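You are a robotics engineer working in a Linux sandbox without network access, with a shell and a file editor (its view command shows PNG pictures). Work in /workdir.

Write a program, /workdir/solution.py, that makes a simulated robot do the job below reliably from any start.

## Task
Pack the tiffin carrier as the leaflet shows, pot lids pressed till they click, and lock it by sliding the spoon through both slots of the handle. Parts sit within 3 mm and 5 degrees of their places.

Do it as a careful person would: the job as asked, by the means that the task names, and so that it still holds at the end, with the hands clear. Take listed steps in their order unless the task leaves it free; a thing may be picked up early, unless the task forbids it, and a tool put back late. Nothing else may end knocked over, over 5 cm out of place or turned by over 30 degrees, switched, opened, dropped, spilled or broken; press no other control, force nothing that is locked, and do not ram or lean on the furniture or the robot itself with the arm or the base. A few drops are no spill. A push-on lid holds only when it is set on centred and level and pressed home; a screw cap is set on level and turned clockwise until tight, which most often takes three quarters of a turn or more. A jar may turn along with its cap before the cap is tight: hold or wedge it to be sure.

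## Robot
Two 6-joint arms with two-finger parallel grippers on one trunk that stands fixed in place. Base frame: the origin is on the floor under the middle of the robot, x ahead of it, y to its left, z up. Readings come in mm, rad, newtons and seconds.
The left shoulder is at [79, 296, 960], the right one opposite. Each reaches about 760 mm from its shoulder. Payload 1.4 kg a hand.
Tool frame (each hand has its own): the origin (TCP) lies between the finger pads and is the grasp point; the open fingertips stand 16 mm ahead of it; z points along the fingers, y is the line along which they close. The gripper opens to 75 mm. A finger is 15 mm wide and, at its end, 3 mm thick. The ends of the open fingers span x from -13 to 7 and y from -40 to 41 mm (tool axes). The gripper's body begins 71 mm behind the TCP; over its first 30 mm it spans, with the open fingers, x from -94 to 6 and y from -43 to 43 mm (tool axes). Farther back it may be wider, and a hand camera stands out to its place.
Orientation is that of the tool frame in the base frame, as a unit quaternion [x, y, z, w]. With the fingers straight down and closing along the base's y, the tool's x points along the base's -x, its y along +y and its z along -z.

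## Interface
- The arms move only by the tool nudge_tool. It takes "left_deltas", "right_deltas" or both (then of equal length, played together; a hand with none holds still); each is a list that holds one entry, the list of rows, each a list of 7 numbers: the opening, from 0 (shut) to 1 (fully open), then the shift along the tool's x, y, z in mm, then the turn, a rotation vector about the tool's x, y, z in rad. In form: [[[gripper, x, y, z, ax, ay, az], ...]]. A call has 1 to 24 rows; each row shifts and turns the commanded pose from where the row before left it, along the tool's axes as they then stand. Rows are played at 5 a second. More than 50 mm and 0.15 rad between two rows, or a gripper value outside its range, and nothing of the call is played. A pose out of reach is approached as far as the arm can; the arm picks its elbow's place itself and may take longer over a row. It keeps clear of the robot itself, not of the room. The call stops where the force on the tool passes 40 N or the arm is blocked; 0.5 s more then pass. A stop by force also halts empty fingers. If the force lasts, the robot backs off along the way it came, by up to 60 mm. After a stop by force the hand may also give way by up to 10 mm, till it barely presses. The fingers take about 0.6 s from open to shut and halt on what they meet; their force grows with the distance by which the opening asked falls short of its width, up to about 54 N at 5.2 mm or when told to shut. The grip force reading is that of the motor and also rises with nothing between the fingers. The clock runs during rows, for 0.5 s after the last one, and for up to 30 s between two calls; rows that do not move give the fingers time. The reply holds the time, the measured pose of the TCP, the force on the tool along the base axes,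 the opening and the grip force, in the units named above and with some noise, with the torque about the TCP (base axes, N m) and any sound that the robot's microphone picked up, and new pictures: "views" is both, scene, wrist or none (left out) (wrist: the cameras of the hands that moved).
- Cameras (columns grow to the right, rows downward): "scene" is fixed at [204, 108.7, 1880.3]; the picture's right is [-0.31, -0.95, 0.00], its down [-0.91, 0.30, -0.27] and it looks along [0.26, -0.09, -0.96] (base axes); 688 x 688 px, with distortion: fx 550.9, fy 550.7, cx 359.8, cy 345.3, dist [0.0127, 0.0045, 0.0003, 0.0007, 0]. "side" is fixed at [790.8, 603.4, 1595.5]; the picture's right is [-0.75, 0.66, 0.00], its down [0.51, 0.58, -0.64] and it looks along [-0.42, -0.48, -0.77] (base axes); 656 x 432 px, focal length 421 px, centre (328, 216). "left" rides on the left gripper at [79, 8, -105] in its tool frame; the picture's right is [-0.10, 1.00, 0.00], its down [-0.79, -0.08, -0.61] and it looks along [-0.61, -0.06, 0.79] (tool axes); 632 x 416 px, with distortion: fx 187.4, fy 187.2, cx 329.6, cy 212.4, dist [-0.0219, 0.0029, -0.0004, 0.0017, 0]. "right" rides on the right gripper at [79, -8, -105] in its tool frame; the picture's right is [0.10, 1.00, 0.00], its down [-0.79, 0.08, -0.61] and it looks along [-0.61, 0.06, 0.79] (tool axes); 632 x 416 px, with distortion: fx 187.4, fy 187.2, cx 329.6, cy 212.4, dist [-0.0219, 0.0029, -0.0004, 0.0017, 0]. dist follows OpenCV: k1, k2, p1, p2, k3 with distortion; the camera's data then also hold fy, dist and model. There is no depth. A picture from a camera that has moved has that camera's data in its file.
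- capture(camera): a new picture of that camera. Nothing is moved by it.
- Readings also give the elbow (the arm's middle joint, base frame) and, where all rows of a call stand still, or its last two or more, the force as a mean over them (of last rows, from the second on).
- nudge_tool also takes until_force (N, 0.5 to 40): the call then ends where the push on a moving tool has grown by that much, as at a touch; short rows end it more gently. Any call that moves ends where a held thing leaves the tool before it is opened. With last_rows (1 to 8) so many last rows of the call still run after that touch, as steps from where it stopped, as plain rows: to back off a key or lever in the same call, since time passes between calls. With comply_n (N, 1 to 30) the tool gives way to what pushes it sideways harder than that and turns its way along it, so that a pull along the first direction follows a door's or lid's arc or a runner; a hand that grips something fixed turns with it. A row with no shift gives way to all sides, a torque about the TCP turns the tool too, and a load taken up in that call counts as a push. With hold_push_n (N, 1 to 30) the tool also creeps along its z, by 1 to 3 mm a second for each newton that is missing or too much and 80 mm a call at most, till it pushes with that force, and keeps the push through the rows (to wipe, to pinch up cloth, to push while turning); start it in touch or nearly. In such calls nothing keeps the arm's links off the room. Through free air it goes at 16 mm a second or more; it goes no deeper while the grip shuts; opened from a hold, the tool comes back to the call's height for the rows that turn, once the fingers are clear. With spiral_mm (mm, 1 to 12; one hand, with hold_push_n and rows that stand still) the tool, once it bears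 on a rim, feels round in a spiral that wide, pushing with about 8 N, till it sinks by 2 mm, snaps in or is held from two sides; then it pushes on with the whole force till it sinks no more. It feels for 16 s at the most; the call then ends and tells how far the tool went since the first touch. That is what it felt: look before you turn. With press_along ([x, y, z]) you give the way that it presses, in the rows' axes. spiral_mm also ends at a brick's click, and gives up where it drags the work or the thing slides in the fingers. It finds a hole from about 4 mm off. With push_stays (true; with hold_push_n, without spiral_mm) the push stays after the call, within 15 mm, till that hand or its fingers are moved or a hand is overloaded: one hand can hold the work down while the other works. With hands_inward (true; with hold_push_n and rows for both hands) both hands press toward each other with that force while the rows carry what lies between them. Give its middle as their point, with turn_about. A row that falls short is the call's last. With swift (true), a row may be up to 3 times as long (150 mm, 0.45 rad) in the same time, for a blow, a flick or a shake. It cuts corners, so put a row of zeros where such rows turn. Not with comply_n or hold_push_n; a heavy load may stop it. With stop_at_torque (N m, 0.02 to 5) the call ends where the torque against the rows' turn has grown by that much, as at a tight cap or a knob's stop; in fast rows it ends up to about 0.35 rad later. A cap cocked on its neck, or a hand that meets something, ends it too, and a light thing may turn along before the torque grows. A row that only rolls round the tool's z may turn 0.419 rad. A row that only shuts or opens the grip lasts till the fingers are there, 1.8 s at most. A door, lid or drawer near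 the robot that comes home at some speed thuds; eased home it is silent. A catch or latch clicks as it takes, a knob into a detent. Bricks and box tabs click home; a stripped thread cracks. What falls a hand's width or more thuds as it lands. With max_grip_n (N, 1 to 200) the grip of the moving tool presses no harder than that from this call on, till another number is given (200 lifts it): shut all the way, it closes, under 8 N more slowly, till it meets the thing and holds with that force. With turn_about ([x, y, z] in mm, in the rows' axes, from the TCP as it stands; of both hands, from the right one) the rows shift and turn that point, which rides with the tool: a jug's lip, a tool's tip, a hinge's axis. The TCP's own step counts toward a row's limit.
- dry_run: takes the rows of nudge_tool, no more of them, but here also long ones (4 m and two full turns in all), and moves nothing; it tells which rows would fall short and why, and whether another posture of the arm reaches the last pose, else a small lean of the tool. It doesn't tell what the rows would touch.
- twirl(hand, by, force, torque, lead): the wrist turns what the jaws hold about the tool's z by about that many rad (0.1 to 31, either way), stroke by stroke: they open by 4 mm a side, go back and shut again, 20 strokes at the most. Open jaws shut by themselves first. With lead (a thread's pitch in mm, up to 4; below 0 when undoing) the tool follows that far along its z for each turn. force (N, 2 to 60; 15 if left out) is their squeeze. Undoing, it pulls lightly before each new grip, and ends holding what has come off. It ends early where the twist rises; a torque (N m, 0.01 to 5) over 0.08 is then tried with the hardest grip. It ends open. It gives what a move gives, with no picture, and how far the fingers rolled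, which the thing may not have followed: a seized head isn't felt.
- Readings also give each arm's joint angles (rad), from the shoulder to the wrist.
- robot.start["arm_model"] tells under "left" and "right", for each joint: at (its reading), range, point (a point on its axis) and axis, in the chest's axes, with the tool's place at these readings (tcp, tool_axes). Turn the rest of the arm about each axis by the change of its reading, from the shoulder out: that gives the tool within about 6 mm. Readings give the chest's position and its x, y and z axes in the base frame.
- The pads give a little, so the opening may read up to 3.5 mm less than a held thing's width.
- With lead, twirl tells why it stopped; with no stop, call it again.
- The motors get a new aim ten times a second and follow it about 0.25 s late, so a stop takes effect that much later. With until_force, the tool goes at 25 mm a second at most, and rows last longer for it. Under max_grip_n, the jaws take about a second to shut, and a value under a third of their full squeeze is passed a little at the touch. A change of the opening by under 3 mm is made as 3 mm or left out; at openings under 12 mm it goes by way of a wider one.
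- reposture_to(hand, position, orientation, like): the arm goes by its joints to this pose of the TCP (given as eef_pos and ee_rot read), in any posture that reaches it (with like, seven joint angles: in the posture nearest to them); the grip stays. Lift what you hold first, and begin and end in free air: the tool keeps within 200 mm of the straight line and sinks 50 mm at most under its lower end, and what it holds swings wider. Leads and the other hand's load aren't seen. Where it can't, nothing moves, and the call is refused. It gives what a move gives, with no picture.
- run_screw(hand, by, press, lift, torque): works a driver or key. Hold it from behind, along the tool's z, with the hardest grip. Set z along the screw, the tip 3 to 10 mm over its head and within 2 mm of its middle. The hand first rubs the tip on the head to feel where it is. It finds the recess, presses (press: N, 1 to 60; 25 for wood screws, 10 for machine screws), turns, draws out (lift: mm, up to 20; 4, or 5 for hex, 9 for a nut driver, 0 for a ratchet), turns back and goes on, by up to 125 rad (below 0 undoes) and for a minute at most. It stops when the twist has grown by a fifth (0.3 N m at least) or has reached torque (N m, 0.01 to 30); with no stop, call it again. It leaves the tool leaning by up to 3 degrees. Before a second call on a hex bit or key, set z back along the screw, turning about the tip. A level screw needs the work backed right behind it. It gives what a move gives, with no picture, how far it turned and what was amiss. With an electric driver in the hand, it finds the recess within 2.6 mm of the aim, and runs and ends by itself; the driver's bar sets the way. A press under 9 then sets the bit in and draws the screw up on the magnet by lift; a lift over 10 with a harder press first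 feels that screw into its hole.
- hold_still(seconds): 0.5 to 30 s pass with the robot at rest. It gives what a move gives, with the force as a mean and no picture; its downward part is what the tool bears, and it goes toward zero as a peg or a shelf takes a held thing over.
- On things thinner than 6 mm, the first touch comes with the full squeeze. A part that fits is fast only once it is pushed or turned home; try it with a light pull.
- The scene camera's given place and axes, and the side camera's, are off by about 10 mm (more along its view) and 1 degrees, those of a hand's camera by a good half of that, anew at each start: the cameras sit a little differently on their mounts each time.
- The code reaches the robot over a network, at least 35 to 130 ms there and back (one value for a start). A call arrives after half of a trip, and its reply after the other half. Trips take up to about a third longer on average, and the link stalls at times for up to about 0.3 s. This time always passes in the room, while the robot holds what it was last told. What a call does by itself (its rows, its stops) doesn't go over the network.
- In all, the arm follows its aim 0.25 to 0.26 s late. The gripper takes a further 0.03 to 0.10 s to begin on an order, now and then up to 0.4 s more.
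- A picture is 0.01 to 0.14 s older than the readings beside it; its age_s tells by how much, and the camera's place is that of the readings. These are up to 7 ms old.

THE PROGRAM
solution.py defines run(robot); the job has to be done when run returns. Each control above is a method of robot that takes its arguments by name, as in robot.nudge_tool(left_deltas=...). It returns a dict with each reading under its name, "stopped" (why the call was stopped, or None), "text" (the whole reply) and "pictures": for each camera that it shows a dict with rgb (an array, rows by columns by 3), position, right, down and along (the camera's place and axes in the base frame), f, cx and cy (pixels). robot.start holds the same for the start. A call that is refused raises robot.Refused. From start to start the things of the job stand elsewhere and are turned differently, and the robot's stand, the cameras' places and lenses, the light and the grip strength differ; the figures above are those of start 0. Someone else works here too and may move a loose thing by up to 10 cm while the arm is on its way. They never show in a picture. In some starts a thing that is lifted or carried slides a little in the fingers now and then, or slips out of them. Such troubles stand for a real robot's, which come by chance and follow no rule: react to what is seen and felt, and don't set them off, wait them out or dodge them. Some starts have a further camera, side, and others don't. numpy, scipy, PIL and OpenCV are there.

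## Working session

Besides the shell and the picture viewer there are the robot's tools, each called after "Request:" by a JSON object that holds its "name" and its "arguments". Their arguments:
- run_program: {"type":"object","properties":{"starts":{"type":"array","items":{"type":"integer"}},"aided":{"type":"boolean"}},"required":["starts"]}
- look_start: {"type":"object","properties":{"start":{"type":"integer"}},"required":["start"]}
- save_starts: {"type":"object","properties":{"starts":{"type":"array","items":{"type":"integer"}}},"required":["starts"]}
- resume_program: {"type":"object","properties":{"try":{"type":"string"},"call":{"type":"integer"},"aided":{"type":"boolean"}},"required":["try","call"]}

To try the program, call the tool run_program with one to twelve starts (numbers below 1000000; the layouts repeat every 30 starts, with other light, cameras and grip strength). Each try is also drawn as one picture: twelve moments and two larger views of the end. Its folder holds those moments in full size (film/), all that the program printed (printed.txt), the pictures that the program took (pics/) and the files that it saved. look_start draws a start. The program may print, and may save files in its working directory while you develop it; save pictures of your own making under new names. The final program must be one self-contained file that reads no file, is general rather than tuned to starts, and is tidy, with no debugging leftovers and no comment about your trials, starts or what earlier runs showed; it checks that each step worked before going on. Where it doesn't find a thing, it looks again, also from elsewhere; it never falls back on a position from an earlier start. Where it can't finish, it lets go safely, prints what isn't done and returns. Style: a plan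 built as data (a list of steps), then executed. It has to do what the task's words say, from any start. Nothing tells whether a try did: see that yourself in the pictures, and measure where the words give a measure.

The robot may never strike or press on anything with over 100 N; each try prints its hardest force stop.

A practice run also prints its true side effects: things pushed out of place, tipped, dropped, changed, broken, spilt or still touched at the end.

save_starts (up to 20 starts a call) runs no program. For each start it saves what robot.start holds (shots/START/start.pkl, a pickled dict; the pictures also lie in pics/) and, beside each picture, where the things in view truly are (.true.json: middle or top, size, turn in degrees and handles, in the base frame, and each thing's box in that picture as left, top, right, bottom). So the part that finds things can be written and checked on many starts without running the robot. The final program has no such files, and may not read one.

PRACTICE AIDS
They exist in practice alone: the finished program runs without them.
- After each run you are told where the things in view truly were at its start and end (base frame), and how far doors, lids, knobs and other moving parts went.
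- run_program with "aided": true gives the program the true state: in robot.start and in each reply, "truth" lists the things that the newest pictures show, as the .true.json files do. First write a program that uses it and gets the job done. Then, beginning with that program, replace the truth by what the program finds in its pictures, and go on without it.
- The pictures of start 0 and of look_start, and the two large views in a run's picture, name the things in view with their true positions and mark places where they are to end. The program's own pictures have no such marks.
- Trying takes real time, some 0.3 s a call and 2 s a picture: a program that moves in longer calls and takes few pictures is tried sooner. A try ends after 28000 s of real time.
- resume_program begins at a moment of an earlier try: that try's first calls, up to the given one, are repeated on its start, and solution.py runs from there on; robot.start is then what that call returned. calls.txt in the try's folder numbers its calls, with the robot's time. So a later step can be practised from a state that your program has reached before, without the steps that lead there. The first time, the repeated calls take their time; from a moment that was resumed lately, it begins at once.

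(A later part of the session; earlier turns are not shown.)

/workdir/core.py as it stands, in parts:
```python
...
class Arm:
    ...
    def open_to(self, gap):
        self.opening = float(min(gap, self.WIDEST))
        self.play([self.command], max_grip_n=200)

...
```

```bash
cd /workdir; grep -v 'left_\|right_\|chest\|time_s\|^right \|^stopped' runs/026_start33/log.txt | awk '/STEP 17/{p=1} p' | grep -v creep | sed 's/ t[0-9.]* r[0-9.]*//; s/the right arm was stopped: //; s/the commanded.*one//; s/max_grip_n//; s/hand\[[^]]*\]//' | cut -c1-150 | head -130
```

```text
STEP 17 roll call 492 real 2627 cpu 133 {'nud': (393, 1796), 'cap': (99, 211)}
 WAY roll right cost 85.9 drop 0 from [ 384.6 -354.1  759.1] pick h-90 p30 r-20 put h92 p29 r-19 grip [ -4.3 -16.3  22.1]
   c493 l15 [140.1 503.8 1007.6] lag [-0.2 0.8 1.7] 0.4 F [-2 -3 -1] g16.2/0    
   c494 r9 [407.7 -336.3 831.0] lag [0.4 -0.3 1.7] 0.3 F [-3 -1 1] g42.3/0    
   c495 r1 [407.9 -336.1 830.8] lag [0.2 -0.5 1.9] 0.1 F [-3 -0 -0] g32.2/0    {'': 200}
  LOOK 113 c496 r  fg0.51  | roll 154 s0.42 c1.0 d[0.8 2.4 0.0 -0.0 -0.0 -0.0] | roll 160 s0.22 c1.0 d[-0.0 0.1 0.0 -0.0 -0.0 -0.0]
   c497 r1 [406.4 -338.6 832.8] lag [0.9 -1.1 0.9] 0.2 F [4 1 -1] g32.2/0    
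  LOOK 114 c498 r  fg0.52  | roll 157 s0.39 c1.0 d[0.2 1.0 0.0 -0.0 -0.0 0.1]
   c499 r2 [397.2 -340.7 808.6] lag [0.6 0.1 -0.8] 0.4 F [1 -0 1] g32.2/0    
   c500 r3 [387.2 -341.7 783.5] lag [1.3 0.4 -2.6] 0.2 F [-2 -0 6] g32.2/0    
   c501 r1 [387.3 -342.2 783.6] lag [1.6 1.3 -4.3] 0.2 F [1 2 7] g32.2/0    
   c502 r1 [387.1 -341.8 783.2] lag [2.3 1.7 -5.5] 0.6 F [0 1 10] g32.2/0    
   c503 r1 [386.8 -342.9 784.5] lag [1.1 0.5 -0.5] 0.2 F [2 1 -0] g32.2/0    
   c504 r2 [386.1 -342.9 784.1] lag [1.8 0.5 -0.1] 0.1 F [1 1 1] g19.9/3    {'': 3}
   c505 r4 [386.8 -343.6 838.4] lag [-0.0 0.0 1.5] 0.4 F [-1 1 -2] g19.9/3 T[391 -341 823 y-90 t0]   
   c507 r34 [525.9 0.6 958.8] lag [-0.0 1.8 -0.6] 0.4 F [-4 -2 -2] g19.9/3 T[538 29 945 y92 t0]   
  LOOK 115 c508 r  fg0.47  | yellow tin 1097 s0.37 c-1.0 d[-0.2 -0.1 0.2 -0.0 -0.0 0.4] | frame 659 s0.25 c-1.0 d[0.4 -0.8 0.0 0.1 -0.1 -3.4] | roll 8
   c509 r1 [525.3 2.2 955.9] lag [0.0 2.0 1.2] 0.3 F [4 3 1] g19.9/3 T[541 27 941 y89 t0]   
   c510 r3 [524.2 4.2 922.1] lag [0.6 0.6 -1.4] 0.3 F [3 2 2] g19.9/3 T[540 30 908 y89 t1]   
   c511 r1 [524.8 3.6 921.5] lag [0.2 0.6 -2.4] 0.6 F [-2 -0 -1] g19.9/3 T[540 30 908 y89 t0]   
  LOOK 116 c512 r  fg0.50  | yellow tin 865 s0.42 c-1.0 d[-0.1 -0.0 0.0 -0.0 0.0 -0.1] | frame 690 s0.31 c-1.0 d[-0.8 0.9 0.0 0.1 -0.0 0.1] | roll 39 
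  LOOK 117 c512 r  fg0.50  | yellow tin 891 s0.41 c-1.0 d[-0.1 -0.0 0.0 0.0 0.0 -0.0] | frame 698 s0.31 c-1.0 d[-0.0 0.0 -0.0 0.0 -0.0 0.0] | roll 39 
   c513 r3 [536.6 12.8 907.3] lag [-12.9 -8.3 -17.5] 4.8 F [-1 0 7] g19.0/2 T[552 42 897 y89 t5]   
   c514 r2 [539.5 13.6 909.0] lag [-2.7 -0.1 -3.6] 0.8 F [-4 -3 0] g19.3/3 T[555 42 897 y89 t5]   
   c515 r2 [525.6 3.7 920.2] lag [-0.3 0.4 -0.6] 0.5 F [3 2 -1] g19.3/4 T[541 30 906 y89 t0]   
  LOOK 118 c516 r  fg0.50  | yellow tin 861 s0.37 c-1.0 d[0.5 -0.3 0.1 0.1 0.0 0.1] | frame 690 s0.36 c-1.0 d[-0.6 0.6 -0.0 0.0 -0.1 0.5] | roll 34 s0
  LOOK 119 c516 r  fg0.50  | yellow tin 861 s0.39 c-1.0 d[0.1 -0.0 0.0 0.0 0.0 0.1] | frame 689 s0.36 c-1.0 d[0.1 -0.0 -0.0 0.0 -0.0 -0.0] | roll 34 s
   c517 r1 [524.1 4.9 919.5] lag [-1.7 1.2 -0.5] 0.7 F [3 2 0] g19.3/4 T[540 31 906 y89 t0]   
   c518 r2 [534.0 13.1 908.2] lag [-13.0 -6.6 -17.1] 4.5 F [1 1 8] g19.0/3 T[550 41 898 y90 t4]   
   c519 r2 [534.9 13.8 910.6] lag [-2.2 0.4 -3.0] 1.0 F [-2 -2 -0] g19.3/4 T[550 41 899 y90 t5]   
   c520 r2 [523.9 3.4 920.9] lag [-0.1 1.0 0.0] 0.2 F [-4 -2 -1] g19.3/4 T[538 31 908 y89 t0]   
  LOOK 120 c521 r  fg0.51  | yellow tin 879 s0.40 c-1.0 d[0.2 -0.3 0.0 0.1 0.0 0.0] | frame 691 s0.33 c-1.0 d[0.1 -0.8 -0.0 0.1 -0.1 0.0] | roll 36 s0
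  LOOK 121 c521 r  fg0.51  | yellow tin 863 s0.41 c-1.0 d[0.0 -0.1 0.0 0.0 -0.0 0.0] | frame 690 s0.33 c-1.0 d[0.0 0.2 0.0 0.1 -0.0 -0.0] | roll 36 s0
   c522 r1 [524.3 3.1 921.3] lag [-2.5 -0.3 -1.8] 0.7 F [4 3 3] g19.3/3 T[538 31 907 y89 t1]   
   c523 r1 [523.6 3.3 920.8] lag [-3.2 -1.4 -2.3] 0.9 F [-3 -1 -1] g19.3/3 T[538 31 907 y89 t1]   
   c524 r1 [523.5 3.3 920.9] lag [-4.0 -2.5 -3.1] 1.3 F [2 1 1] g19.3/4 T[538 31 907 y90 t1]   
   c525 r1 [523.4 2.5 921.2] lag [-4.7 -2.7 -4.1] 1.5 F [-1 0 0] g19.3/3 T[537 31 907 y90 t1]   
   c526 r3 [534.2 10.1 909.1] lag [-16.8 -10.8 -21.2] 6.1 F [2 1 11] g19.0/2 T[550 40 899 y90 t5]   
   c527 r2 [535.9 10.4 912.1] lag [-6.1 -2.8 -6.7] 2.0 F [0 0 1] g19.3/4 T[551 39 900 y90 t6]   
   c528 r2 [523.4 0.9 920.8] lag [-2.7 -0.1 -3.0] 1.0 F [-3 -2 -1] g19.3/3 T[538 28 907 y88 t0]   
  LOOK 122 c529 r  fg0.53  | yellow tin 850 s0.40 c-1.0 d[0.1 0.1 0.0 0.1 0.0 -0.0] | frame 692 s0.34 c-1.0 d[-0.4 0.2 -0.0 0.1 -0.1 0.2] | roll 34 s0
  LOOK 123 c529 r  fg0.53  | yellow tin 853 s0.41 c-1.0 d[0.0 0.1 0.0 0.0 -0.0 -0.0] | frame 688 s0.34 c-1.0 d[0.0 0.1 0.0 0.0 -0.0 -0.0] | roll 34 s0
   c530 r1 [523.1 3.4 920.1] lag [-3.3 -1.1 -3.5] 1.2 F [2 2 2] g19.3/3 T[539 29 906 y89 t0]   
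   c531 r3 [534.8 11.4 908.5] lag [-15.4 -9.4 -20.5] 5.4 F [2 2 10] g19.0/2 T[551 40 898 y90 t5]   
   c532 r2 [536.7 11.1 911.0] lag [-5.2 -0.7 -5.9] 1.8 F [-3 -1 0] g19.3/3 T[552 40 899 y90 t5]   
   c533 r2 [524.8 2.8 919.3] lag [-3.0 -0.5 -1.4] 0.7 F [-2 -1 -1] g19.3/4 T[539 29 905 y89 t0]   
  LOOK 124 c534 r  fg0.52  | yellow tin 856 s0.41 c-1.0 d[0.1 0.1 0.0 0.1 0.0 -0.0] | frame 691 s0.34 c-1.0 d[0.1 -0.1 -0.0 0.0 -0.0 -0.1] | roll 34 s
  LOOK 125 c534 r  fg0.52  | yellow tin 856 s0.41 c-1.0 d[0.0 0.1 0.0 0.0 -0.0 0.0] | frame 686 s0.35 c-1.0 d[-0.0 0.0 -0.0 0.0 -0.0 0.0] | roll 34 s0
   c535 r1 [522.1 3.5 920.4] lag [-5.3 -1.3 -2.5] 1.3 F [-0 0 0] g19.3/4 T[538 29 907 y89 t1]   
   c536 r1 [521.7 3.2 920.5] lag [-6.5 -1.5 -3.0] 1.8 F [-0 -1 1] g19.3/3 T[537 30 907 y89 t1]   
   c537 r1 [520.5 3.4 921.8] lag [-6.5 -1.9 -4.8] 1.8 F [3 3 3] g19.3/3 T[536 30 908 y90 t0]   
   c538 r1 [521.0 3.6 920.6] lag [-7.4 -2.5 -5.0] 2.1 F [3 2 3] g19.3/3 T[536 30 907 y90 t1]   
   c539 r3 [531.8 11.5 908.7] lag [-19.3 -11.0 -21.9] 6.5 F [-1 -1 11] g19.0/2 T[549 40 900 y90 t5]   
   c540 r2 [533.6 12.0 911.7] lag [-8.9 -2.7 -7.7] 2.5 F [4 3 4] g19.3/3 T[549 40 900 y90 t5]   
!! roll: the roll does not go in
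   c541 r2 [522.8 3.0 919.6] lag [-4.8 -1.9 -2.9] 1.3 F [-2 -2 -0] g19.3/4 T[537 31 906 y89 t1]   
   c542 r3 [520.1 -0.9 953.6] lag [-0.3 1.0 -1.0] 0.4 F [-0 -0 -0] g19.3/4 T[533 27 939 y89 t2]   
   c543 r1 [523.4 0.6 954.7] lag [-0.0 1.7 -0.6] 0.4 F [6 4 0] g19.3/4 T[536 28 940 y89 t1]   
   c544 r17 [377.8 -374.3 835.0] lag [1.1 1.6 0.2] 0.4 F [0 1 0] g19.3/4 T[390 -346 820 y90 t0]   
   c545 r2 [376.2 -374.4 821.9] lag [2.2 1.6 -0.7] 0.6 F [1 -1 0] g19.3/4 T[388 -345 807 y90 t1]   
   c546 r1 [379.1 -374.0 808.8] lag [1.2 1.5 -1.4] 0.4 F [-0 -1 -0] g19.3/3 T[391 -346 794 y90 t0]   
   c547 r2 [378.4 -374.2 794.3] lag [2.1 1.7 -0.8] 0.5 F [0 -0 0] g19.3/4 T[390 -345 780 y90 t0]   
   c548 r1 [380.4 -374.4 782.7] lag [0.9 2.2 -2.4] 0.4 F [-1 1 4] g19.3/4 T[392 -345 769 y90 t3]   
   c549 r1 [382.6 -374.1 783.5] lag [-1.3 1.9 -3.2] 0.6 F [-1 0 -0] g25.2/0    {'': 200}
   c550 r3 [372.0 -372.3 809.4] lag [1.2 0.2 0.2] 0.4 F [1 -0 -2] g25.2/0    
   c551 r21 [140.5 -503.1 1008.6] lag [2.1 -0.5 -0.0] 0.3 F [-0 2 -1] g25.2/0    
 locate ['roll'] 1
  LOOK 126 c552 scene  | yellow tin 735 s0.31 c-1.0 d[0.0 0.0 0.0 0.0 0.0 0.0] | frame 280 s0.28 c-1.0 d[-0.1 -0.2 -0.1 -0.0 -0.0 -0.0] | roll 85 s0.5
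   c553 r8 [306.3 -346.0 1009.1] lag [1.3 0.2 -0.3] 0.3 F [-1 -0 -2] g25.2/0    
  LOOK 127 c554 r  fg0.51  | yellow tin 590 s0.38 c-1.0 d[-0.0 0.0 -0.0 0.0 0.0 0.0] | frame 497 s0.36 c-1.0 d[0.1 -0.1 0.0 -0.0 0.0 0.0] | roll 77 s0
   c555 r8 [141.0 -503.3 1009.8] lag [1.9 -0.9 -1.2] 0.3 F [0 -2 2] g25.2/0    
 WAY roll right cost 80.1 drop 0 from [ 384.7 -360.7  759. ] pick h-90 p40 r-10 put h89 p40 r-10 grip [ -2.  -18.4  21.7]
   c556 r8 [396.6 -344.5 835.6] lag [1.4 1.9 -1.4] 0.3 F [-2 0 -0] g25.2/0    
   c557 r1 [396.5 -344.1 835.8] lag [1.5 1.5 -1.6] 0.3 F [0 0 1] g32.2/0    {'': 200}
  LOOK 128 c558 r  fg0.45  | roll 154 s0.39 c1.0 d[0.6 2.0 0.1 -0.0 -0.0 0.1]
   c559 r2 [391.6 -344.9 809.5] lag [1.4 1.6 -2.5] 0.3 F [0 0 1] g32.2/0    
   c560 r3 [385.9 -344.6 780.8] lag [1.6 1.7 -2.1] 0.4 F [-0 -1 1] g32.2/0    
   c561 r2 [386.3 -344.6 780.4] lag [1.2 1.7 -1.6] 0.4 F [-2 0 -0] g19.6/2    {'': 3}
   c562 r4 [386.4 -345.3 833.4] lag [1.5 2.3 -0.1] 0.5 F [0 -0 -1] g19.6/2 T[394 -345 822 y90 t4]   
   c564 r36 [525.0 -0.7 952.8] lag [1.2 2.9 0.7] 0.2 F [-5 -2 -1] g19.6/2 T[536 28 943 y-91 t4]   
  LOOK 129 c565 r  fg0.42  | yellow tin 998 s0.39 c-1.0 d[0.1 0.0 0.0 0.0 -0.0 0.0] | frame 559 s0.27 c-1.0 d[-0.2 -0.3 -0.0 0.0 0.1 -0.0] | roll 57 s
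   c566 r3 [525.2 0.4 918.4] lag [0.5 1.6 -1.0] 0.4 F [4 2 1] g19.6/2 T[537 28 907 y-91 t3]   
   c567 r1 [526.1 0.8 918.1] lag [-1.1 0.7 -1.2] 0.3 F [5 2 1] g19.6/2 T[539 28 907 y-91 t4]   
   c568 r1 [526.2 -0.2 918.0] lag [-2.5 0.8 -1.5] 0.7 F [4 1 1] g19.6/2 T[538 28 907 y-91 t4]   
   c569 r1 [524.4 0.3 918.3] lag [-2.0 0.2 -2.0] 0.6 F [-2 -1 -1] g19.3/2 T[537 27 908 y-91 t4]   
  LOOK 130 c570 r  fg0.52  | yellow tin 813 s0.42 c-1.0 d[0.0 0.0 -0.1 -0.0 0.0 -0.0] | frame 621 s0.33 c-1.0 d[-0.5 1.3 -0.1 -0.0 0.0 0.1] | roll 15 
  LOOK 131 c570 r  fg0.51  | yellow tin 813 s0.42 c-1.0 d[-0.0 -0.0 -0.0 0.0 0.0 0.0] | frame 621 s0.33 c-1.0 d[0.1 -0.3 -0.0 -0.0 0.0 -0.0] | roll 18
   c571 r3 [536.8 9.3 909.4] lag [-15.5 -8.2 -21.9] 5.4 F [-1 -1 1] g18.5/4 T[550 37 897 y-91 t13] STOP stopped in row 3 (right hand): the held thing 
!! roll: stopped in row 3 (right hand): the held thing left the tool; 
   c572 r2 [525.9 1.9 915.8] lag [-3.1 -1.8 0.7] 0.9 F [-3 -2 -1] g18.5/2 T[539 29 902 y-91 t10]   
   c573 r3 [519.9 -3.3 949.5] lag [2.0 1.4 3.5] 1.0 F [-4 -2 -1] g18.5/3 T[530 26 936 y-91 t9]   
   c574 r1 [522.6 -2.2 951.4] lag [2.4 2.1 4.0] 1.2 F [2 1 1] g18.5/3 T[533 27 937 y-91 t9]   
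   c576 r35 [384.8 -345.4 840.8] lag [3.2 2.2 -1.7] 0.8 F [-3 -1 0] g18.5/3 T[391 -345 827 y89 t10]   
   c577 r1 [384.0 -344.5 832.1] lag [3.5 1.3 -2.3] 0.8 F [-0 0 1] g18.5/4 T[390 -345 818 y89 t11]   
   c578 r2 [384.6 -345.6 817.9] lag [3.9 1.9 -2.3] 0.9 F [0 0 0] g18.5/3 T[391 -344 804 y89 t10]   
   c579 r1 [386.4 -344.9 805.0] lag [2.8 1.7 -2.1] 0.9 F [-2 -1 1] g18.5/3 T[393 -344 791 y89 t10]   
   c580 r1 [385.2 -345.8 792.8] lag [3.7 2.6 -2.1] 1.0 F [-3 -0 0] g18.5/3 T[392 -345 779 y89 t10]   
   c581 r1 [384.7 -346.5 782.1] lag [4.8 4.1 -3.4] 1.2 F [-1 1 4] g18.5/3 T[392 -345 770 y90 t9]   
   c582 r1 [384.9 -345.8 781.4] lag [5.5 4.6 -3.5] 1.5 F [-0 1 3] g18.5/3 T[392 -345 769 y90 t9]   
   c583 r1 [384.5 -345.7 780.0] lag [6.0 4.5 -2.2] 1.6 F [-2 -0 1] g24.4/0    {'': 200}
   c584 r3 [392.2 -344.2 807.5] lag [2.9 2.8 -1.3] 1.1 F [0 -1 -2] g24.4/0    
   c585 r8 [144.6 -499.8 1012.8] lag [0.6 -1.3 -5.7] 1.0 F [-0 2 -2] g24.4/0    
 locate ['roll'] 1
  LOOK 132 c586 scene  | red tin 363 s0.24 c-1.0 d[-0.0 -0.0 0.0 -0.0 -0.0 0.0] | yellow tin 736 s0.31 c-1.0 d[0.0 0.0 0.0 0.0 0.0 0.0] | frame 282 s0
   c587 r8 [305.7 -346.2 1006.0] lag [1.7 0.3 -0.9] 1.0 F [-2 0 -2] g24.4/0    
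  LOOK 133 c588 r  fg0.49  | yellow tin 595 s0.39 c-1.0 d[0.0 -0.0 -0.0 0.0 0.0 0.0] | frame 509 s0.31 c-1.0 d[0.1 -0.1 0.0 0.0 0.0 0.0] | roll 77 s0.
   c589 r8 [142.7 -501.8 1011.4] lag [0.5 -2.1 -4.7] 1.0 F [0 1 -0] g24.4/0    
 WAY roll right cost 80.7 drop 0 from [ 383.9 -361.6  759. ] pick h-91 p40 r-10 put h90 p40 r-10 grip [ -2.  -18.4  21.7]
   c590 r8 [392.8 -347.2 830.1] lag [4.1 3.3 1.2] 0.9 F [-4 -2 1] g24.4/0    
   c591 r1 [393.8 -347.3 830.5] lag [3.1 3.4 0.8] 0.8 F [-1 0 0] g32.5/0    {'': 200}
  LOOK 134 c592 r  fg0.50  | roll 153 s0.43 c1.0 d[0.6 1.5 0.0 -0.0 -0.0 0.2]
   c593 r1 [394.2 -346.9 832.7] lag [3.3 3.6 1.1] 1.0 F [0 0 -1] g32.5/0    
  LOOK 135 c594 r  fg0.49  | roll 154 s0.43 c1.0 d[-0.3 0.1 -0.0 0.0 -0.0 -0.1]
   c595 r2 [389.9 -346.1 808.9] lag [3.0 3.3 -1.8] 0.9 F [1 -0 1] g32.5/0    
   c596 r2 [385.8 -344.8 781.8] lag [2.9 3.3 -2.1] 0.8 F [1 -0 -1] g32.5/0    
   c597 r2 [386.0 -344.8 781.3] lag [2.7 3.3 -1.7] 0.9 F [0 1 1] g19.9/2    {'': 3}
   c598 r4 [385.4 -344.7 835.0] lag [3.6 3.2 -0.5] 0.8 F [-0 0 -1] g19.9/2 T[392 -344 822 y89 t1]   
   c600 r36 [524.5 0.9 952.9] lag [3.0 2.4 1.5] 0.9 F [-0 0 0] g19.9/2 T[536 28 940 y-91 t2]   
  LOOK 136 c601 r  fg0.46  | yellow tin 1021 s0.40 c-1.0 d[0.1 -0.1 0.0 0.0 -0.0 -0.0] | frame 552 s0.27 c-1.0 d[0.0 -0.6 0.0 0.0 0.0 -0.3] | roll 62 
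  LOOK 137 c601 r  fg0.46  | yellow tin 1019 s0.40 c-1.0 d[0.0 0.0 0.0 0.0 -0.0 -0.0] | frame 552 s0.27 c-1.0 d[-0.1 0.0 0.0 0.0 0.0 -0.0] | roll 62 s
   c602 r1 [524.4 0.4 950.7] lag [2.6 2.5 5.3] 1.3 F [3 1 0] g19.9/2 T[536 27 938 y-91 t2]   
   c603 r1 [524.5 0.0 953.7] lag [2.1 2.7 5.9] 1.3 F [2 1 0] g19.9/2 T[536 28 941 y-91 t2]   
   c604 r3 [524.0 -0.2 920.0] lag [1.9 2.8 4.1] 0.9 F [5 2 1] g19.9/2 T[536 27 907 y-91 t2]   
  LOOK 138 c605 r  fg0.53  | yellow tin 827 s0.41 c-1.0 d[-0.1 0.1 -0.0 -0.0 0.0 0.0] | frame 629 s0.31 c-1.0 d[0.3 0.3 -0.0 -0.0 0.0 0.3] | roll 18 s
  LOOK 139 c605 r  fg0.53  | yellow tin 830 s0.41 c-1.0 d[-0.0 0.0 -0.0 -0.0 0.0 0.0] | frame 629 s0.32 c-1.0 d[-0.0 -0.1 -0.0 -0.0 0.0 -0.0] | roll 1
   c606 r3 [536.2 9.1 909.5] lag [-10.6 -6.6 -14.3] 3.9 F [-1 -0 1] g18.5/0 T[553 35 886 y-90 t1] STOP stopped in row 3 (right hand): the held thing l
!! roll: stopped in row 3 (right hand): the held thing left the tool; 
   c607 r1 [537.0 9.8 909.5] lag [-0.8 -0.6 0.0] 0.4 F [2 1 3] g24.4/0    {'': 200}
   c608 r2 [524.2 1.6 921.5] lag [1.8 0.7 2.5] 0.6 F [0 -0 -0] g24.6/0    
   c609 r3 [524.9 0.1 955.5] lag [1.5 1.3 1.3] 0.8 F [-5 -3 -2] g24.6/0    
```

```bash
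cd /workdir; for s in 31 33 34 35 37 43 52; do echo == $s; grep 'REHEARSE' runs/026_start$s/log.txt | awk '{print $2,$3,$7,$8}' | paste -sd';'; grep 'FRAME' runs/026_start$s/log.txt | awk '{gsub(/[\[\]]/,""); printf "%d,%d,%d ", $2,$3,($7+450)%180-90}'; echo; grep ' WAY' runs/026_start$s/log.txt | sed 's/ WAY //; s/ drop.*//; s/cost //; s/right /r/; s/left /l/' | cut -c1-3,4-40 | awk '{printf "%s:%s ", substr($1,1,3), $NF}'; echo; done
```

```text
== 31
[598.5 -48.5 -0.3] 186.5;[563.5 -48.5 -15.3] 1.0;[474.7 -46.2 -0.7] 4.8
561,-48,-17 561,-50,-17 561,-50,-17 561,-49,-16 562,-48,-16 561,-49,-16 562,-48,-16 562,-45,-16 564,-47,-16 564,-47,-16 567,-49,-21 570,-49,-21 570,-47,-21 570,-48,-21 570,-49,-21 570,-48,-21 570,-48,-21 570,-48,-21 570,-47,-21 571,-48,-21 571,-48,-21 571,-49,-21 573,-42,-21 
fra:r0.6 red:l2.6 pot:l17.4 pot:r8.3 pot:r5.7 pot:r9.1 pot:r12.9 pot:r4.5 gre:l1.4 div:r7.3 div:r8.3 ora:r17.8 ora:r17.6 whi:r16.4 whi:r16.1 yel:r1.1 rol:r9.2 rol:r10.5 rol:r7.7 rol:r7.9 rol:r9.3 rol:r8.3 rol:r8.9 rol:r9.5 rol:r9.7 rol:r10.5 car:l5.2 han:l2.2 spo:r1.8 
== 33
[572.0 35.9 2.6] 278.0;[537.0 35.9 -12.4] 36.7;[540.8 14.1 -12.4] 16.6;[540.8 57.7 -12.4] 46.1;[559.0 0.2 -12.4] 43.5;[559.0 71.6 -12.4] 79.7;[449.4 35.0 0.2] 104.5;[457.6 379.9 0.0] 24.2
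540,14,-12 539,14,-11 539,14,-11 540,14,-11 540,14,-11 538,14,-11 538,12,-11 538,15,-11 559,17,2 558,16,3 560,16,3 560,14,3 558,17,3 559,17,3 559,18,3 560,16,3 563,18,3 562,18,0 561,19,0 
fra:l0.6 red:l1.5 han:l2.2 pot:l9.1 pot:r8.3 pot:l2.4 pot:l14.3 pot:r14.0 pot:r4.0 pot:r4.4 car:l5.0 gre:l2.2 div:r3.0 ora:r19.5 ora:r18.2 whi:r16.9 whi:r16.7 yel:l1.3 rol:r85.9 rol:r80.1 rol:r80.7 rol:r82.7 rol:r24.7 rol:r25.4 rol:r44.8 rol:r45.5 rol:r46.5 
== 34
[531.1 -120.9 -0.6] 88.0;[496.1 -120.9 -15.6] 0.0;[406.9 -120.3 -0.6] 0.0
494,-122,-17 492,-122,-19 492,-122,-19 492,-121,-19 490,-119,-19 491,-121,-18 491,-121,-19 523,-39,-47 713,-77,-3 713,-77,-3 713,-77,-3 
fra:r0.6 red:l2.7 pot:r3.4 pot:r3.4 pot:r2.5 pot:r4.0 pot:r9.3 pot:r15.7 pot:r19.4 pot:l4.8 pot:l30.4 
== 35
[563.8 -52.9 0.5] 94.4;[528.8 -52.9 -14.5] 1.0;[438.8 -54.1 0.5] 1.1
529,-52,-14 524,-51,-13 524,-51,-13 526,-55,-12 525,-51,-14 526,-51,-13 527,-51,-13 525,-48,-12 525,-48,-12 525,-48,-12 526,-49,-12 526,-49,-12 526,-47,-12 526,-49,-12 525,-48,-12 526,-49,-12 530,-49,-9 530,-50,-9 530,-49,-9 530,-49,-9 530,-48,-9 528,-49,-9 531,-47,-9 
fra:l0.6 red:l1.4 pot:r5.3 pot:r9.1 pot:r3.0 pot:r4.2 pot:r17.6 pot:r3.5 gre:l1.1 div:r4.7 ora:r16.3 ora:r16.1 whi:r15.8 whi:r15.3 yel:r1.0 yel:r1.1 rol:r8.2 rol:r8.7 rol:r7.1 rol:r7.9 rol:r7.8 rol:r8.0 rol:r8.1 rol:r9.0 rol:r9.3 rol:r8.5 car:l4.9 han:r2.2 spo:r2.3 
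== 37
[521.5 55.0 0.1] 107.5;[486.5 55.0 -14.9] 1.8;[398.1 54.9 -0.3] 1.8
486,57,-13 488,55,-11 488,55,-11 487,55,-11 487,58,-11 486,57,-12 486,55,-11 487,60,-12 486,58,-12 486,58,-12 488,57,-12 487,57,-11 487,57,-12 487,57,-11 487,57,-12 487,57,-12 488,57,-12 487,57,-12 488,57,-12 488,57,-12 488,58,-12 488,57,-12 488,58,-12 
fra:l0.6 red:l1.3 pot:l8.3 pot:r8.3 pot:r8.6 pot:l13.0 pot:r13.0 pot:r6.7 gre:l1.1 div:r5.5 ora:r16.3 ora:r20.3 whi:r16.3 whi:r16.2 yel:l1.1 rol:r10.1 rol:r10.8 rol:r11.5 rol:r13.1 rol:r8.1 rol:r8.5 rol:r8.7 rol:r9.4 rol:r9.7 rol:r9.8 rol:r10.8 rol:r9.1 car:l4.9 han:l2.2 spo:r1.7 
== 43
[572.3 -114.3 -0.3] 188.0;[537.3 -114.3 -15.3] 17.0;[541.2 -136.1 -15.3] 0.9;[447.1 -113.2 -1.1] 88.0;[460.8 232.8 0.0] 88.0
541,-136,-16 539,-134,-12 539,-134,-12 540,-134,-12 540,-133,-12 540,-133,-12 540,-132,-12 541,-133,-13 540,-132,-12 540,-132,-12 540,-130,-11 539,-130,-10 539,-129,-10 539,-130,-10 539,-131,-10 539,-131,-10 540,-131,-9 540,-131,-10 540,-130,-10 539,-129,-10 540,-131,-10 540,-131,-10 540,-131,-10 
fra:r0.6 red:r10.0 pot:r8.2 pot:r8.3 pot:r3.9 pot:r5.5 pot:r11.3 pot:r3.9 car:l4.9 gre:l2.8 div:r2.5 ora:r17.9 ora:r17.1 whi:r15.6 whi:r16.3 yel:r1.1 yel:r1.1 rol:r11.9 rol:r13.0 rol:r12.5 rol:r13.6 rol:r7.9 rol:r9.5 car:r5.1 han:r2.2 
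== 52
[468.5 27.1 0.4] 1.8;[344.4 25.3 0.5] 0.0
468,27,0 468,27,0 468,27,0 469,26,0 468,27,0 468,26,0 468,24,0 469,27,0 469,27,0 469,27,0 472,26,1 471,25,0 469,26,1 469,25,2 469,25,1 472,24,0 472,23,1 472,24,0 471,25,0 470,25,0 470,24,1 472,25,1 472,26,0 
red:l1.1 pot:l4.5 pot:r8.2 pot:r9.1 pot:r4.5 pot:l13.0 pot:r11.5 pot:r4.9 gre:l1.0 div:l1.1 ora:r17.2 ora:r18.5 whi:r16.5 whi:r15.9 yel:l1.1 rol:r13.6 rol:r8.1 rol:r10.7 car:l4.9 han:l2.2 spo:r3.2 
```

```bash
cd /workdir; python3 lg.py 026_start33 8 8 | cut -c1-190 | head -90
```

```text
STEP 8 pot lid call 212
WAY pot lid right cost 4.0 drop 0 from [ 480.6 -199.5  759.2] pick h-0 p45 r-0 put h-1 p45 r0 grip [-7.2  0.  20.3]
c213 r5 [476.2 13.5 865.6] lag [0.9 -1.1 0.9] 0.3 F [4 3 -1] g49.0
c214 r5 [428.2 -13.9 890.9] lag [0.3 -0.6 1.2] 0.2 F [2 1 -0] g49.0
c215 r7 [472.9 -199.8 837.4] lag [1.0 -0.2 -1.9] 0.4 F [0 -0 1] g49.0
c216 r1 [472.8 -200.3 837.4] lag [1.1 0.3 -1.9] 0.2 F [-1 0 -1] g57.1
LOOK 47 c217 r h[0.2 0.3 0.2] fg0.57  | pot lid 208 s0.57 d[-0.2 0.3 0 0 0 0]
c218 r2 [473.3 -199.6 809.3] lag [0.5 -0.4 -1.3] 0.3 F [0 -1 1] g57.1
c219 r3 [473.1 -199.4 779.8] lag [0.7 -0.1 -1.3] 0.3 F [-1 -1 -0] g57.1
c220 r2 [474.4 -199.8 779.7] lag [-0.6 0.2 -1.2] 0.2 F [0 0 0] g45.9
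c221 r4 [474.4 -199.2 833.5] lag [0.6 -0.8 0.1] 0 F [3 1 -0] g45.9
c222 r8 [453.6 8.0 953.3] lag [2.3 0 -0.9] 0.3 F [-3 -3 -1] g45.9
c223 r6 [509.9 7.3 903.9] lag [1.0 0.7 -1.5] 0.4 F [2 2 -1] g45.9
c224 r6 [564.7 9.9 852.5] lag [1.6 -0.9 -1.1] 0.3 F [-4 -4 0] g45.9
LOOK 48 c225 r h[0.2 1.0 -0.8] fg0.68  | pot lid 161 s0.37 d[0.2 0 0.9 0.1 0.1 0]
c226 r2 [564.6 8.4 836.6] lag [1.4 -0.1 -2.0] 0.1 F [-0 0 -0] g45.9
LOOK 49 c227 r h[0.3 0.2 0] fg0.68  | pot lid 161 s0.33 d[0 0 0.1 0.1 -0.4 0]
c228 r1 [565.5 8.9 825.3] lag [0.9 -0.1 -2.2] 0.4 F [-3 -2 0] g45.9
LOOK 50 c229 r h[-0.1 0 -0.1] fg0.65  | pot lid 161 s0.42 d[0 0 0.1 0 -0.4 0]
c230 r1 [566.9 9.9 819.0] lag [-1.1 -0.6 -7.3] 0.9 F [-0 -1 6] g45.9
c231 r1 [567.7 10.2 816.9] lag [-3.2 -1.2 -8.9] 1.2 F [-5 -3 6] g45.9
c232 r1 [568.9 9.4 818.4] lag [-0.2 0.6 -3.5] 0.3 F [-2 -0 2] g45.9
creep -> [-3.9 -0.1 -4.7] [-0.1 1.0 -0.3] SHORT
c233 r1 [566.0 7.9 824.2] lag [0.5 0.9 -0.8] 0.3 F [-3 -2 -0] g45.9
LOOK 51 c234 r h[0.1 0.3 0] fg0.64  | frame 768 s0.35 d[1.2 -0.3 0 0 0 -1.0]
LOOK 52 c234 r h[0 0.1 0] fg0.64  | pot lid 161 s05 d[0 0 -0.2 0 0 0]
LOOK 53 c234 r h[0 0 0] fg0.64  | pot lid 156 s0.51 d[-2.1 -0.1 0.9 -0.2 6.8 0]
c235 r2 [565.5 10.6 821.3] lag [1.2 0.6 0.9] 0.3 F [4 3 -1] g45.9
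c236 r1 [566.0 11.8 823.1] lag [1.0 -0.3 0.6] 0.6 F [4 2 -2] g45.9
c237 r1 [567.3 11.2 826.1] lag [-0.3 -0.4 -2.2] 0.5 F [0 1 -1] g45.9
c238 r1 [565.1 10.5 823.5] lag [1.0 0 -1.4] 0.2 F [1 0 -0] g45.9
c239 r1 [569.2 10.4 818.5] lag [-2.5 0.3 -7.4] 1.0 F [-5 -2 7] g45.9
c240 r1 [569.8 10 819.5] lag [0.1 0.3 -2.5] 0.1 F [-3 -2 4] g45.9
creep -> [-3.8 0.8 -7.1] [-0.4 1.1 -0.4] SHORT
c241 r2 [566.2 9.0 825.0] lag [0 -0.3 -1.0] 0.4 F [-4 -3 -1] g45.9
LOOK 54 c242 r h[-0.5 0.2 -0.5] fg0.65  | pot lid 156 s0.50 d[-0.1 0 0 0 0.6 0] | frame 762 s0.29 d[1.3 1.4 0 0 0 2.2]
c243 r2 [567.4 9.9 821.5] lag [-0.1 -0.7 0.5] 0.4 F [1 1 0] g45.9
c244 r1 [567.0 10.1 821.8] lag [-0.1 -1.0 1.6] 0.3 F [1 2 -1] g45.9
c245 r1 [566.2 9.3 822.5] lag [0.7 -0.6 2.0] 0.6 F [-1 -1 -0] g45.9
c246 r1 [566.8 8.8 823.3] lag [0.7 0.1 1.8] 0.4 F [2 1 0] g45.9
c247 r1 [569.1 10.4 818.8] lag [-1.6 -1.0 -4.8] 0.8 F [-5 -4 5] g45.9
c248 r1 [569.9 10.1 818.9] lag [-3.9 -1.3 -9.4] 1.5 F [-5 -3 7] g45.9
c249 r1 [570.1 10.5 821.1] lag [0.4 -0.4 -0.5] 0.2 F [2 4 0] g45.9
creep -> [-3.2 -0.9 -8.8] [-0.8 1.2 -0.5] SHORT
c250 r3 [565.2 8.5 828.9] lag [1.0 0.2 -1.8] 0.1 F [-4 -4 1] g45.9
LOOK 55 c251 r h[0.5 0.3 -0.1] fg0.67  | pot lid 157 s0.44 d[0 0 0.1 0 0.2 0]
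c252 r2 [569.5 11.0 822.1] lag [0.9 0.1 0.5] 0.4 F [3 2 -1] g45.9
c253 r1 [570.5 11.6 818.6] lag [-0.3 -0.3 -6.2] 0.4 F [-4 -2 5] g45.9
c254 r1 [572.3 11.4 817.7] lag [-2.9 -0.4 -9.8] 1.1 F [-5 -4 8] g45.9
c255 r1 [573.0 11.5 819.4] lag [0.1 0.1 -1.6] 0.1 F [-4 -3 2] g45.9
creep -> [-3.6 -0.4 -7.1] [-0.3 1.2 -0.3] SHORT
c256 r3 [565.3 9.9 827.2] lag [1.1 -0.9 -1.7] 0.3 F [0 0 -1] g45.9
LOOK 56 c257 r h[0.3 0 -0.1] fg0.66  | pot lid 155 s0.46 d[0 0 0.2 0 0 0] | frame 783 s0.34 d[1.9 1.0 0.1 0 0 0.6]
c258 r2 [569.1 11.8 821.4] lag [0.7 0 0.5] 0.4 F [3 4 -0] g45.9
c259 r1 [569.1 11.9 822.9] lag [0.4 0.4 0.1] 0.5 F [4 3 -2] g45.9
c260 r1 [569.6 13.2 817.5] lag [-0.4 -0.5 -5.4] 0.4 F [1 0 5] g45.9
c261 r1 [570.7 11.7 816.2] lag [-2.1 0.5 -7.9] 0.9 F [-7 -4 7] g45.9
c262 r1 [570.6 12.5 818.3] lag [0.6 -0.6 -2.0] 0.2 F [2 2 1] g45.9
creep -> [-1.8 -0.1 -6.2] [-0.5 1.0 0.1] SHORT
!! pot lid: the pot lid does not go in
c263 r3 [565.4 9.0 826.7] lag [0.6 0.1 -1.2] 0.3 F [-2 -2 0] g45.9
c264 r1 [564.3 9.1 835.3] lag [0.6 -0.4 0.2] 0.1 F [4 4 -1] g45.9
c265 r2 [563.1 10.9 851.0] lag [1.5 -0.3 1.9] 0.5 F [1 -1 -1] g45.9
c266 r5 [508.2 9.0 870.8] lag [1.3 1.6 1.5] 0.3 F [2 2 -0] g45.9
c267 r5 [454.4 13.4 891.4] lag [-0.1 -1.4 1.0] 0.4 F [1 2 -0] g45.9
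c268 r14 [428.9 -194.6 836.9] lag [0.5 1.7 -1.3] 0.2 F [-2 -2 -0] g45.9
c269 r2 [453.5 -192.9 836.3] lag [1.0 0.1 -0.8] 0.2 F [-2 -2 0] g45.9
c270 r2 [477.8 -192.6 835.5] lag [2.2 0.8 -1.6] 0.5 F [-5 -2 0] g45.9
c271 r1 [479.5 -192.1 822.7] lag [0.3 0.2 -2.5] 0.3 F [-1 -0 2] g45.9   LEANT forearm 4}
c272 r2 [477.7 -191.9 807.9] lag [1.5 -0.1 -2.6] 0.3 F [-0 -1 1] g45.9
c273 r2 [479.1 -191.7 792.5] lag [0.9 -0.5 -1.5] 0.5 F [1 -0 1] g45.9
c274 r1 [479.4 -193.1 783.0] lag [0.7 0.7 -5.4] 0.5 F [1 4 6] g45.9
c275 r1 [479.2 -193.3 781.8] lag [0.8 1.6 -6.6] 0.9 F [2 4 6] g45.9
c276 r1 [478.7 -193.7 777.2] lag [1.3 2.0 -2.1] 1.0 F [2 2 2] g49.8
c277 r2 [478.7 -194.4 802.2] lag [0.9 1.9 -0.9] 0.4 F [-3 -2 1] g49.8
c278 r6 [431.0 -237.7 828.5] lag [0.3 0.7 0.8] 0.4 F [3 1 -1] g49.8
c279 r6 [383.1 -281.7 861.6] lag [-0.3 -0.2 -0.6] 0.3 F [1 1 -0] g49.8
c280 r6 [333.2 -327.1 891.5] lag [0.9 0 -1.1] 0.4 F [2 1 -0] g49.8
c281 r6 [286.8 -371.0 919.9] lag [-0.2 -0.4 -0.5] 0.3 F [2 -1 -0] g49.8
c282 r6 [237.8 -417.0 950] lag [0.1 1.0 -0.7] 0.1 F [1 0 -1] g49.8
c283 r5 [188.9 -458.7 977.8] lag [0.9 -0.7 1.0] 0.5 F [-0 1 -2] g49.8
c284 r6 [140.1 -504.0 1010.7] lag [2.0 -0.6 -1.3] 0.1 F [-0 2 -2] g49.8
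locate ['pot lid'] 1
LOOK 57 c285 scene  | pot lid 106 s0.61 d[-0.2 -0.1 0 0 0 0]
c286 r11 [350.5 -230.2 1007.8] lag [2.5 0.1 0.5] 0.3 F [-2 -1 -1] g49.8
LOOK 58 c287 r h[-0.2 0.3 -0.1] fg0.61  | pot lid 95 s0.63 d[0.1 0 0 0 0 0]
c288 r11 [142.9 -505.1 1010.4] lag [0.5 0.7 -1.6] 0.1 F [-1 2 -2] g49.8
WAY pot lid right cost 4.4 drop 0 from [ 481.9 -198.1  759. ] pick h30 p45 r0 put h2 p45 r0 grip [-7.2  0.  20.3]
c289 r14 [474.3 -200.7 833.7] lag [2.8 -0.8 -0.3] 0.3 F [-3 -2 1] g49.8
c290 r1 [475.2 -200.7 832.8] lag [1.9 -0.8 0.6] 0.2 F [-1 0 0] g57.7
```

```bash
cd /workdir; python3 lg.py 026_start34 7 7 | cut -c1-190 | head -100
```

```text
STEP 7 pot lid call 149
WAY pot lid right cost 9.3 drop 0 from [ 435.6 -285.6  759. ] pick h30 p45 r-0 put h111 p45 r-0 grip [-7.2  0.  20.3]
c150 r4 [467.1 -145.7 893.0] lag [0 1.4 1.7] 0.3 F [0 0 -0] g49.0
c151 r4 [468.1 -145.1 944.5] lag [-0.8 0.7 0.2] 0.3 F [-3 -2 -2] g49.0
c152 r4 [416.6 -144.6 943.3] lag [0.2 -0.2 0.5] 0.3 F [4 2 -0] g49.0
c153 r8 [430.1 -291.0 835.8] lag [-0.8 2.5 -1.0] 0.4 F [-2 0 1] g49.0
c154 r1 [428.8 -290.7 834.9] lag [0.5 2.2 -0.1] 0.4 F [0 -1 1] g57.0
LOOK 37 c155 r h[-0.2 -1.1 -0.4] fg0.62  | pot lid 219 s0.51 d[-0.3 -0.1 0 0 -0.1 0]
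c156 r3 [428.4 -291.1 807.4] lag [0.4 1.8 -0.5] 0.3 F [-2 -0 0] g57.0
c157 r3 [429.1 -288.9 779.5] lag [0.3 1.1 -0.7] 0.5 F [-1 -0 2] g57.0
c158 r2 [429.2 -288.7 778.2] lag [0.2 1.0 0.6] 0.4 F [0 0 0] g45.8
c159 r4 [429.0 -288.7 831.8] lag [0.4 1.2 0.8] 0.3 F [1 -0 -2] g45.8
c160 r22 [440.2 -95.5 952.3] lag [-0.4 1.4 -0.3] 0.4 F [-4 -1 0] g45.8
c161 r4 [465.7 -94.6 901.4] lag [-0.5 0.5 0.7] 0.3 F [-2 0 0] g45.8
c162 r4 [488.6 -94.9 853.6] lag [0.9 0.5 -1.5] 0.5 F [-5 -1 -0] g45.8
LOOK 38 c163 r h[0.1 0.7 -0.9] fg0.54  | pot lid 168 s0.37 d[0 0 0 -0.1 -0.8 0] | frame 527 s0.28 d[1.6 -2.5 0 0.1 0 -2.7]
LOOK 39 c163 r h[0 0 0] fg0.54  | pot lid 168 s0.38 d[0 0 0 -0.1 -0.2 0] | red tin 1283 s0.37 d[-0.5 1.3 0.1 0 0.2 0.1] | frame 646 s0.38 d[7.7 -4.5 0.1 0 -0.1 -6.5]
c164 r3 [487.8 -83.9 850.3] lag [1.4 1.0 0.6] 0.6 F [4 -1 2] g45.8
c165 r2 [489.4 -83.1 837.6] lag [0 0.3 -1.6] 0.7 F [-1 -1 1] g45.8
c166 r1 [488.6 -84.6 834.2] lag [-0.1 1.5 0.6] 0.3 F [-3 -0 0] g45.8
c167 r1 [488.4 -84.3 834.2] lag [0 2.0 1.9] 0.6 F [-1 -1 -1] g45.8
c168 r1 [488.4 -84.1 835.9] lag [0.1 2.3 1.3] 0.7 F [-2 0 -0] g45.8
LOOK 40 c169 r h[0.9 0.1 0.1] fg0.49  | pot lid 168 s0.32 d[0 0 0 0 -0.2 0]
LOOK 41 c169 r h[0.1 0.1 -0.1] fg0.49  | pot lid 169 s0.33 d[0 0 0 0 -0.1 0] | frame 645 s0.22 d[2.9 -10.5 0.1 0 0 -0.2]
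LOOK 42 c169 r h[0 0.1 0] fg0.49  | pot lid 169 s0.34 d[0 0 0 0 -0.1 0] | frame 612 s0.34 d[10.2 -2.8 -0.7 0 0.2 -11.6]
c170 r4 [488.7 -64.4 826.2] lag [-0.1 0.8 -0.2] 0.4 F [2 -4 -1] g45.8   LEANT wrist 5}
c171 r1 [488.7 -65.9 825.4] lag [-0.6 0.8 -0.8] 0.4 F [2 0 1] g45.8   LEANT wrist 7}
c172 r1 [488.7 -65.6 825.0] lag [-0.9 0.4 -1.1] 0.3 F [0 -2 2] g45.8
LOOK 43 c173 r h[-0.3 0.1 -0.3] fg0.49  | pot lid 169 s0.38 d[0 0 0 0.1 -0.1 0]
LOOK 44 c173 r h[0 -0.2 -0.2] fg0.49  | pot lid 169 s0.40 d[0 0 0 0.1 -0.1 0] | frame 420 s0.17 d[-4.5 -11.0 0.1 0.2 0.1 0.8]
LOOK 45 c173 r h[0.1 -0.1 -0.1] fg0.49  | pot lid 169 s0.40 d[0 0 0 0 -0.1 0] | frame 330 s0.37 d[-0.3 -0.4 0.1 -0.1 -0.1 5.0]
c174 r2 [497.4 -56.3 819.6] lag [-1.4 -2.2 -7.2] 1.7 F [-5 -5 8] g45.8
c175 r1 [497.4 -56.5 819.0] lag [-1.9 -4.2 -11.0] 2.7 F [-1 -6 10] g45.8
c176 r1 [497.8 -55.4 821.0] lag [-1.2 -0.6 -3.0] 0.8 F [0 -2 2] g45.8
creep -> [-1.0 -3.8 -7.5] [-0.5 2.1 0.7] SHORT
c177 r2 [490.1 -64.3 824.1] lag [-2.0 -1.0 0.2] 0.5 F [4 1 -1] g45.8
LOOK 46 c178 r h[1.0 0.2 0.2] fg0.47  | pot lid 169 s0.34 d[0 0 0 0 -0.1 0] | frame 414 s0.34 d[-2.6 -3.5 0.1 -0.1 -0.1 -5.0]
c179 r2 [501.7 -58.7 824.6] lag [0.9 1.0 0.1] 0.3 F [-4 -3 0] g45.8
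c180 r1 [503.2 -58.3 824.7] lag [1.4 1.3 -0.1] 0.4 F [-4 -3 1] g45.8
c181 r1 [505.4 -54.0 820.3] lag [0.1 -2.3 -6.9] 1.5 F [-3 -4 8] g45.8
c182 r1 [505.5 -53.3 821.8] lag [0.9 0.3 -1.6] 0.3 F [-0 -2 4] g45.8
creep -> [-1.1 -4.1 -8.3] [0.2 1.6 0.7] SHORT
c183 r2 [491.3 -64.0 824.7] lag [-1.4 -0.9 0.6] 0.5 F [4 1 -1] g45.8
LOOK 47 c184 r h[0.1 0.5 0.3] fg0.49  | pot lid 169 s0.25 d[-0.1 0 0 0 0.2 0] | frame 474 s0.11 d[-0.1 -1.3 0 0 0 0.8]
LOOK 48 c184 r h[-0.3 0.3 0] fg0.49  | pot lid 168 s0.32 d[-0.1 0 0 0 0.6 0] | frame 515 s0.22 d[-0.7 -9.3 0 0 0 -7.9]
c185 r2 [511.4 -53.4 824.5] lag [1.5 0.5 0.7] 0.4 F [-4 -2 0] g45.8
c186 r1 [512.4 -53.9 824.7] lag [1.6 1.4 0.3] 0.6 F [-6 -3 1] g45.8
c187 r1 [513.9 -52.6 824.0] lag [0.9 0.8 0.7] 0.7 F [-3 -2 1] g45.8
c188 r1 [515.4 -49.2 819.9] lag [-1.0 -2.7 -6.2] 1.4 F [1 -1 6] g45.8
c189 r1 [515.5 -48.9 818.5] lag [-2.6 -5.5 -9.3] 2.4 F [-2 -3 9] g45.8
c190 r1 [515.7 -47.2 820.5] lag [0.9 -0.8 -1.6] 0.7 F [-0 -1 2] g45.8
creep -> [-2.3 -5.5 -7.1] [-0.3 1.9 0.3] SHORT
c191 r3 [498.1 -60.8 828.6] lag [-8.1 -4.4 -3.2] 2.3 F [6 2 0] g45.8
c192 r1 [494.2 -63.1 827.7] lag [-10.7 -5.6 -4.4] 3.4 F [6 3 2] g45.8
c193 r1 [490.9 -64.4 827.0] lag [-11.1 -6.1 -5.0] 3.4 F [2 2 1] g45.8
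LOOK 49 c194 r h[-0.7 -0.8 -0.5] fg0.49  | pot lid 168 s0.34 d[-0.1 0 0 0 0.3 0] | frame 557 s0.13 d[4.6 4.3 0 0 0 0.5]
LOOK 50 c194 r h[0 0 0] fg0.49  | pot lid 168 s0.34 d[0 0 0 0 0.1 0] | red tin 1239 s0.36 d[-0.3 -3.2 0 0.1 -0.1 0.2] | frame 455 s0.34 d[-0.4 -3.3 0 0.1 0 -3.3]
c195 r3 [500.2 -57.2 823.1] lag [-0.7 -1.0 -2.7] 0.7 F [-4 -3 2] g45.8
c196 r1 [504.7 -55.2 822.5] lag [1.9 -0.1 -1.4] 1.0 F [1 -1 5] g45.8
c197 r1 [507.3 -53.8 822.4] lag [3.0 0.1 -0.3] 1.2 F [-4 -3 2] g45.8
c198 r1 [509.4 -53.7 822.0] lag [2.9 0.6 1.2] 1.2 F [-6 -2 1] g45.8
c199 r1 [511.7 -49.9 819.9] lag [1.1 -2.6 -6.4] 1.4 F [-1 -3 6] g45.8
c200 r1 [512.9 -48.9 819.1] lag [-1.2 -5.7 -10.2] 2.5 F [-2 -4 10] g45.8
c201 r1 [514.5 -48.1 821.6] lag [1.1 -0.4 -2.1] 0.9 F [-4 -2 1] g45.8
creep -> [-4.4 -4.8 -8.3] [-0.2 1.7 1.1] SHORT
c202 r3 [497.0 -62.9 826.8] lag [-5.5 -2.8 -1.6] 1.4 F [-1 -0 0] g45.8
c203 r1 [494.0 -64.2 828.3] lag [-8.1 -3.5 -3.6] 2.3 F [0 0 0] g45.8
c204 r1 [492.8 -63.9 827.9] lag [-10.4 -5.0 -5.1] 3.2 F [2 1 1] g45.8
c205 r1 [491.3 -65.2 827.2] lag [-11.7 -5.1 -6.0] 3.7 F [3 2 2] g45.8
LOOK 51 c206 r h[-0.6 -0.1 0.3] fg0.48  | pot lid 168 s0.35 d[0 0 0 0 0.1 0] | frame 446 s0.31 d[-3.8 0.1 0 0 0 1.4]
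c207 r3 [499.8 -56.3 822.7] lag [-0.9 -1.8 -3.2] 0.7 F [1 -1 3] g45.8
c208 r1 [503.8 -55.0 822.3] lag [2.1 -0.9 -1.9] 0.9 F [2 -1 2] g45.8
c209 r1 [506.6 -53.7 822.3] lag [3.5 -1.1 -0.8] 1.2 F [1 -0 1] g45.8
c210 r1 [510.3 -54.5 822.8] lag [2.0 -0.1 -0.1] 0.7 F [3 0 1] g45.8
c211 r1 [511.9 -51.2 820] lag [0 -2.7 -7.4] 1.5 F [-3 -3 7] g45.8
c212 r1 [512.4 -50.3 818.7] lag [-2.0 -5.1 -10.9] 2.6 F [-2 -5 11] g45.8
c213 r1 [513.6 -49.6 821.1] lag [1.0 -1.1 -2.9] 0.8 F [-5 -3 2] g45.8
creep -> [-3.8 -3.7 -7.8] [-0.3 2.0 0.9] SHORT
!! pot lid: the pot lid does not go in
c214 r3 [497.3 -62.9 828.1] lag [-6.3 -3.7 -3.7] 1.8 F [4 2 1] g45.8
c215 r1 [495.2 -62.4 828.0] lag [-10 -6.2 -5.3] 3.0 F [2 1 1] g45.8
c216 r1 [492.6 -64.0 827.6] lag [-11.8 -6.9 -6.6] 3.9 F [5 2 2] g45.8
c217 r1 [492.0 -65.2 827.1] lag [-13.8 -7.0 -7.5] 4.5 F [3 2 3] g45.8
c218 r4 [481.1 -87.1 830.6] lag [-5.7 -4.5 -2.1] 2.2 F [-2 1 0] g45.8
c219 r1 [483.5 -87.7 832.6] lag [-3.0 -2.2 -0.7] 1.0 F [3 2 1] g45.8
c220 r1 [485.1 -88.2 833.0] lag [-1.2 0.1 0.7] 0.3 F [5 2 1] g45.8
c221 r1 [486.5 -86.8 833.6] lag [-0.4 1.0 1.5] 0.4 F [-4 -1 -0] g45.8
c222 r2 [487.2 -84.7 849.5] lag [-0.4 1.3 1.8] 0.5 F [5 1 -1] g45.8
c223 r2 [495.4 -70.4 834.9] lag [-0.1 0.4 -1.8] 0.9 F [-5 -3 2] g45.8
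c224 r2 [503.8 -53.9 820] lag [0.3 -2.9 -7.3] 1.7 F [-2 -3 6] g45.8
c225 r1 [504.2 -53.4 818.7] lag [0.3 -5.8 -10.6] 3.0 F [1 -4 12] g45.8
c226 r1 [503.4 -51.5 820.9] lag [0.2 -1.0 -0.7] 0.6 F [2 -1 4] g45.8
creep -> [0.9 -5.9 -7.4] [0.2 2.0 0.3] SHORT
!! pot lid: something is in the way of the right hand
c227 r4 [503.1 -51.6 869.8] lag [-0.2 1.2 2.7] 0.6 F [0 -0 -0] g45.8
c228 r4 [504.4 -51.1 919.2] lag [-1.3 0.7 4.0] 0.5 F [0 0 -1] g45.8
c229 r3 [505.3 -84.5 922.2] lag [-1.6 -1.9 0.8] 0.6 F [-4 0 -1] g45.8
c230 r3 [503.8 -121.4 921.4] lag [-0.3 -2.9 0.1] 0.8 F [-2 1 0] g45.8
c231 r3 [504.1 -159.3 920.9] lag [0.5 -2.3 0] 0.9 F [-5 2 -2] g45.8
c232 r3 [504.7 -194.0 921.2] lag [0.9 -3.7 -0.5] 1.1 F [-3 2 -1] g45.8
```

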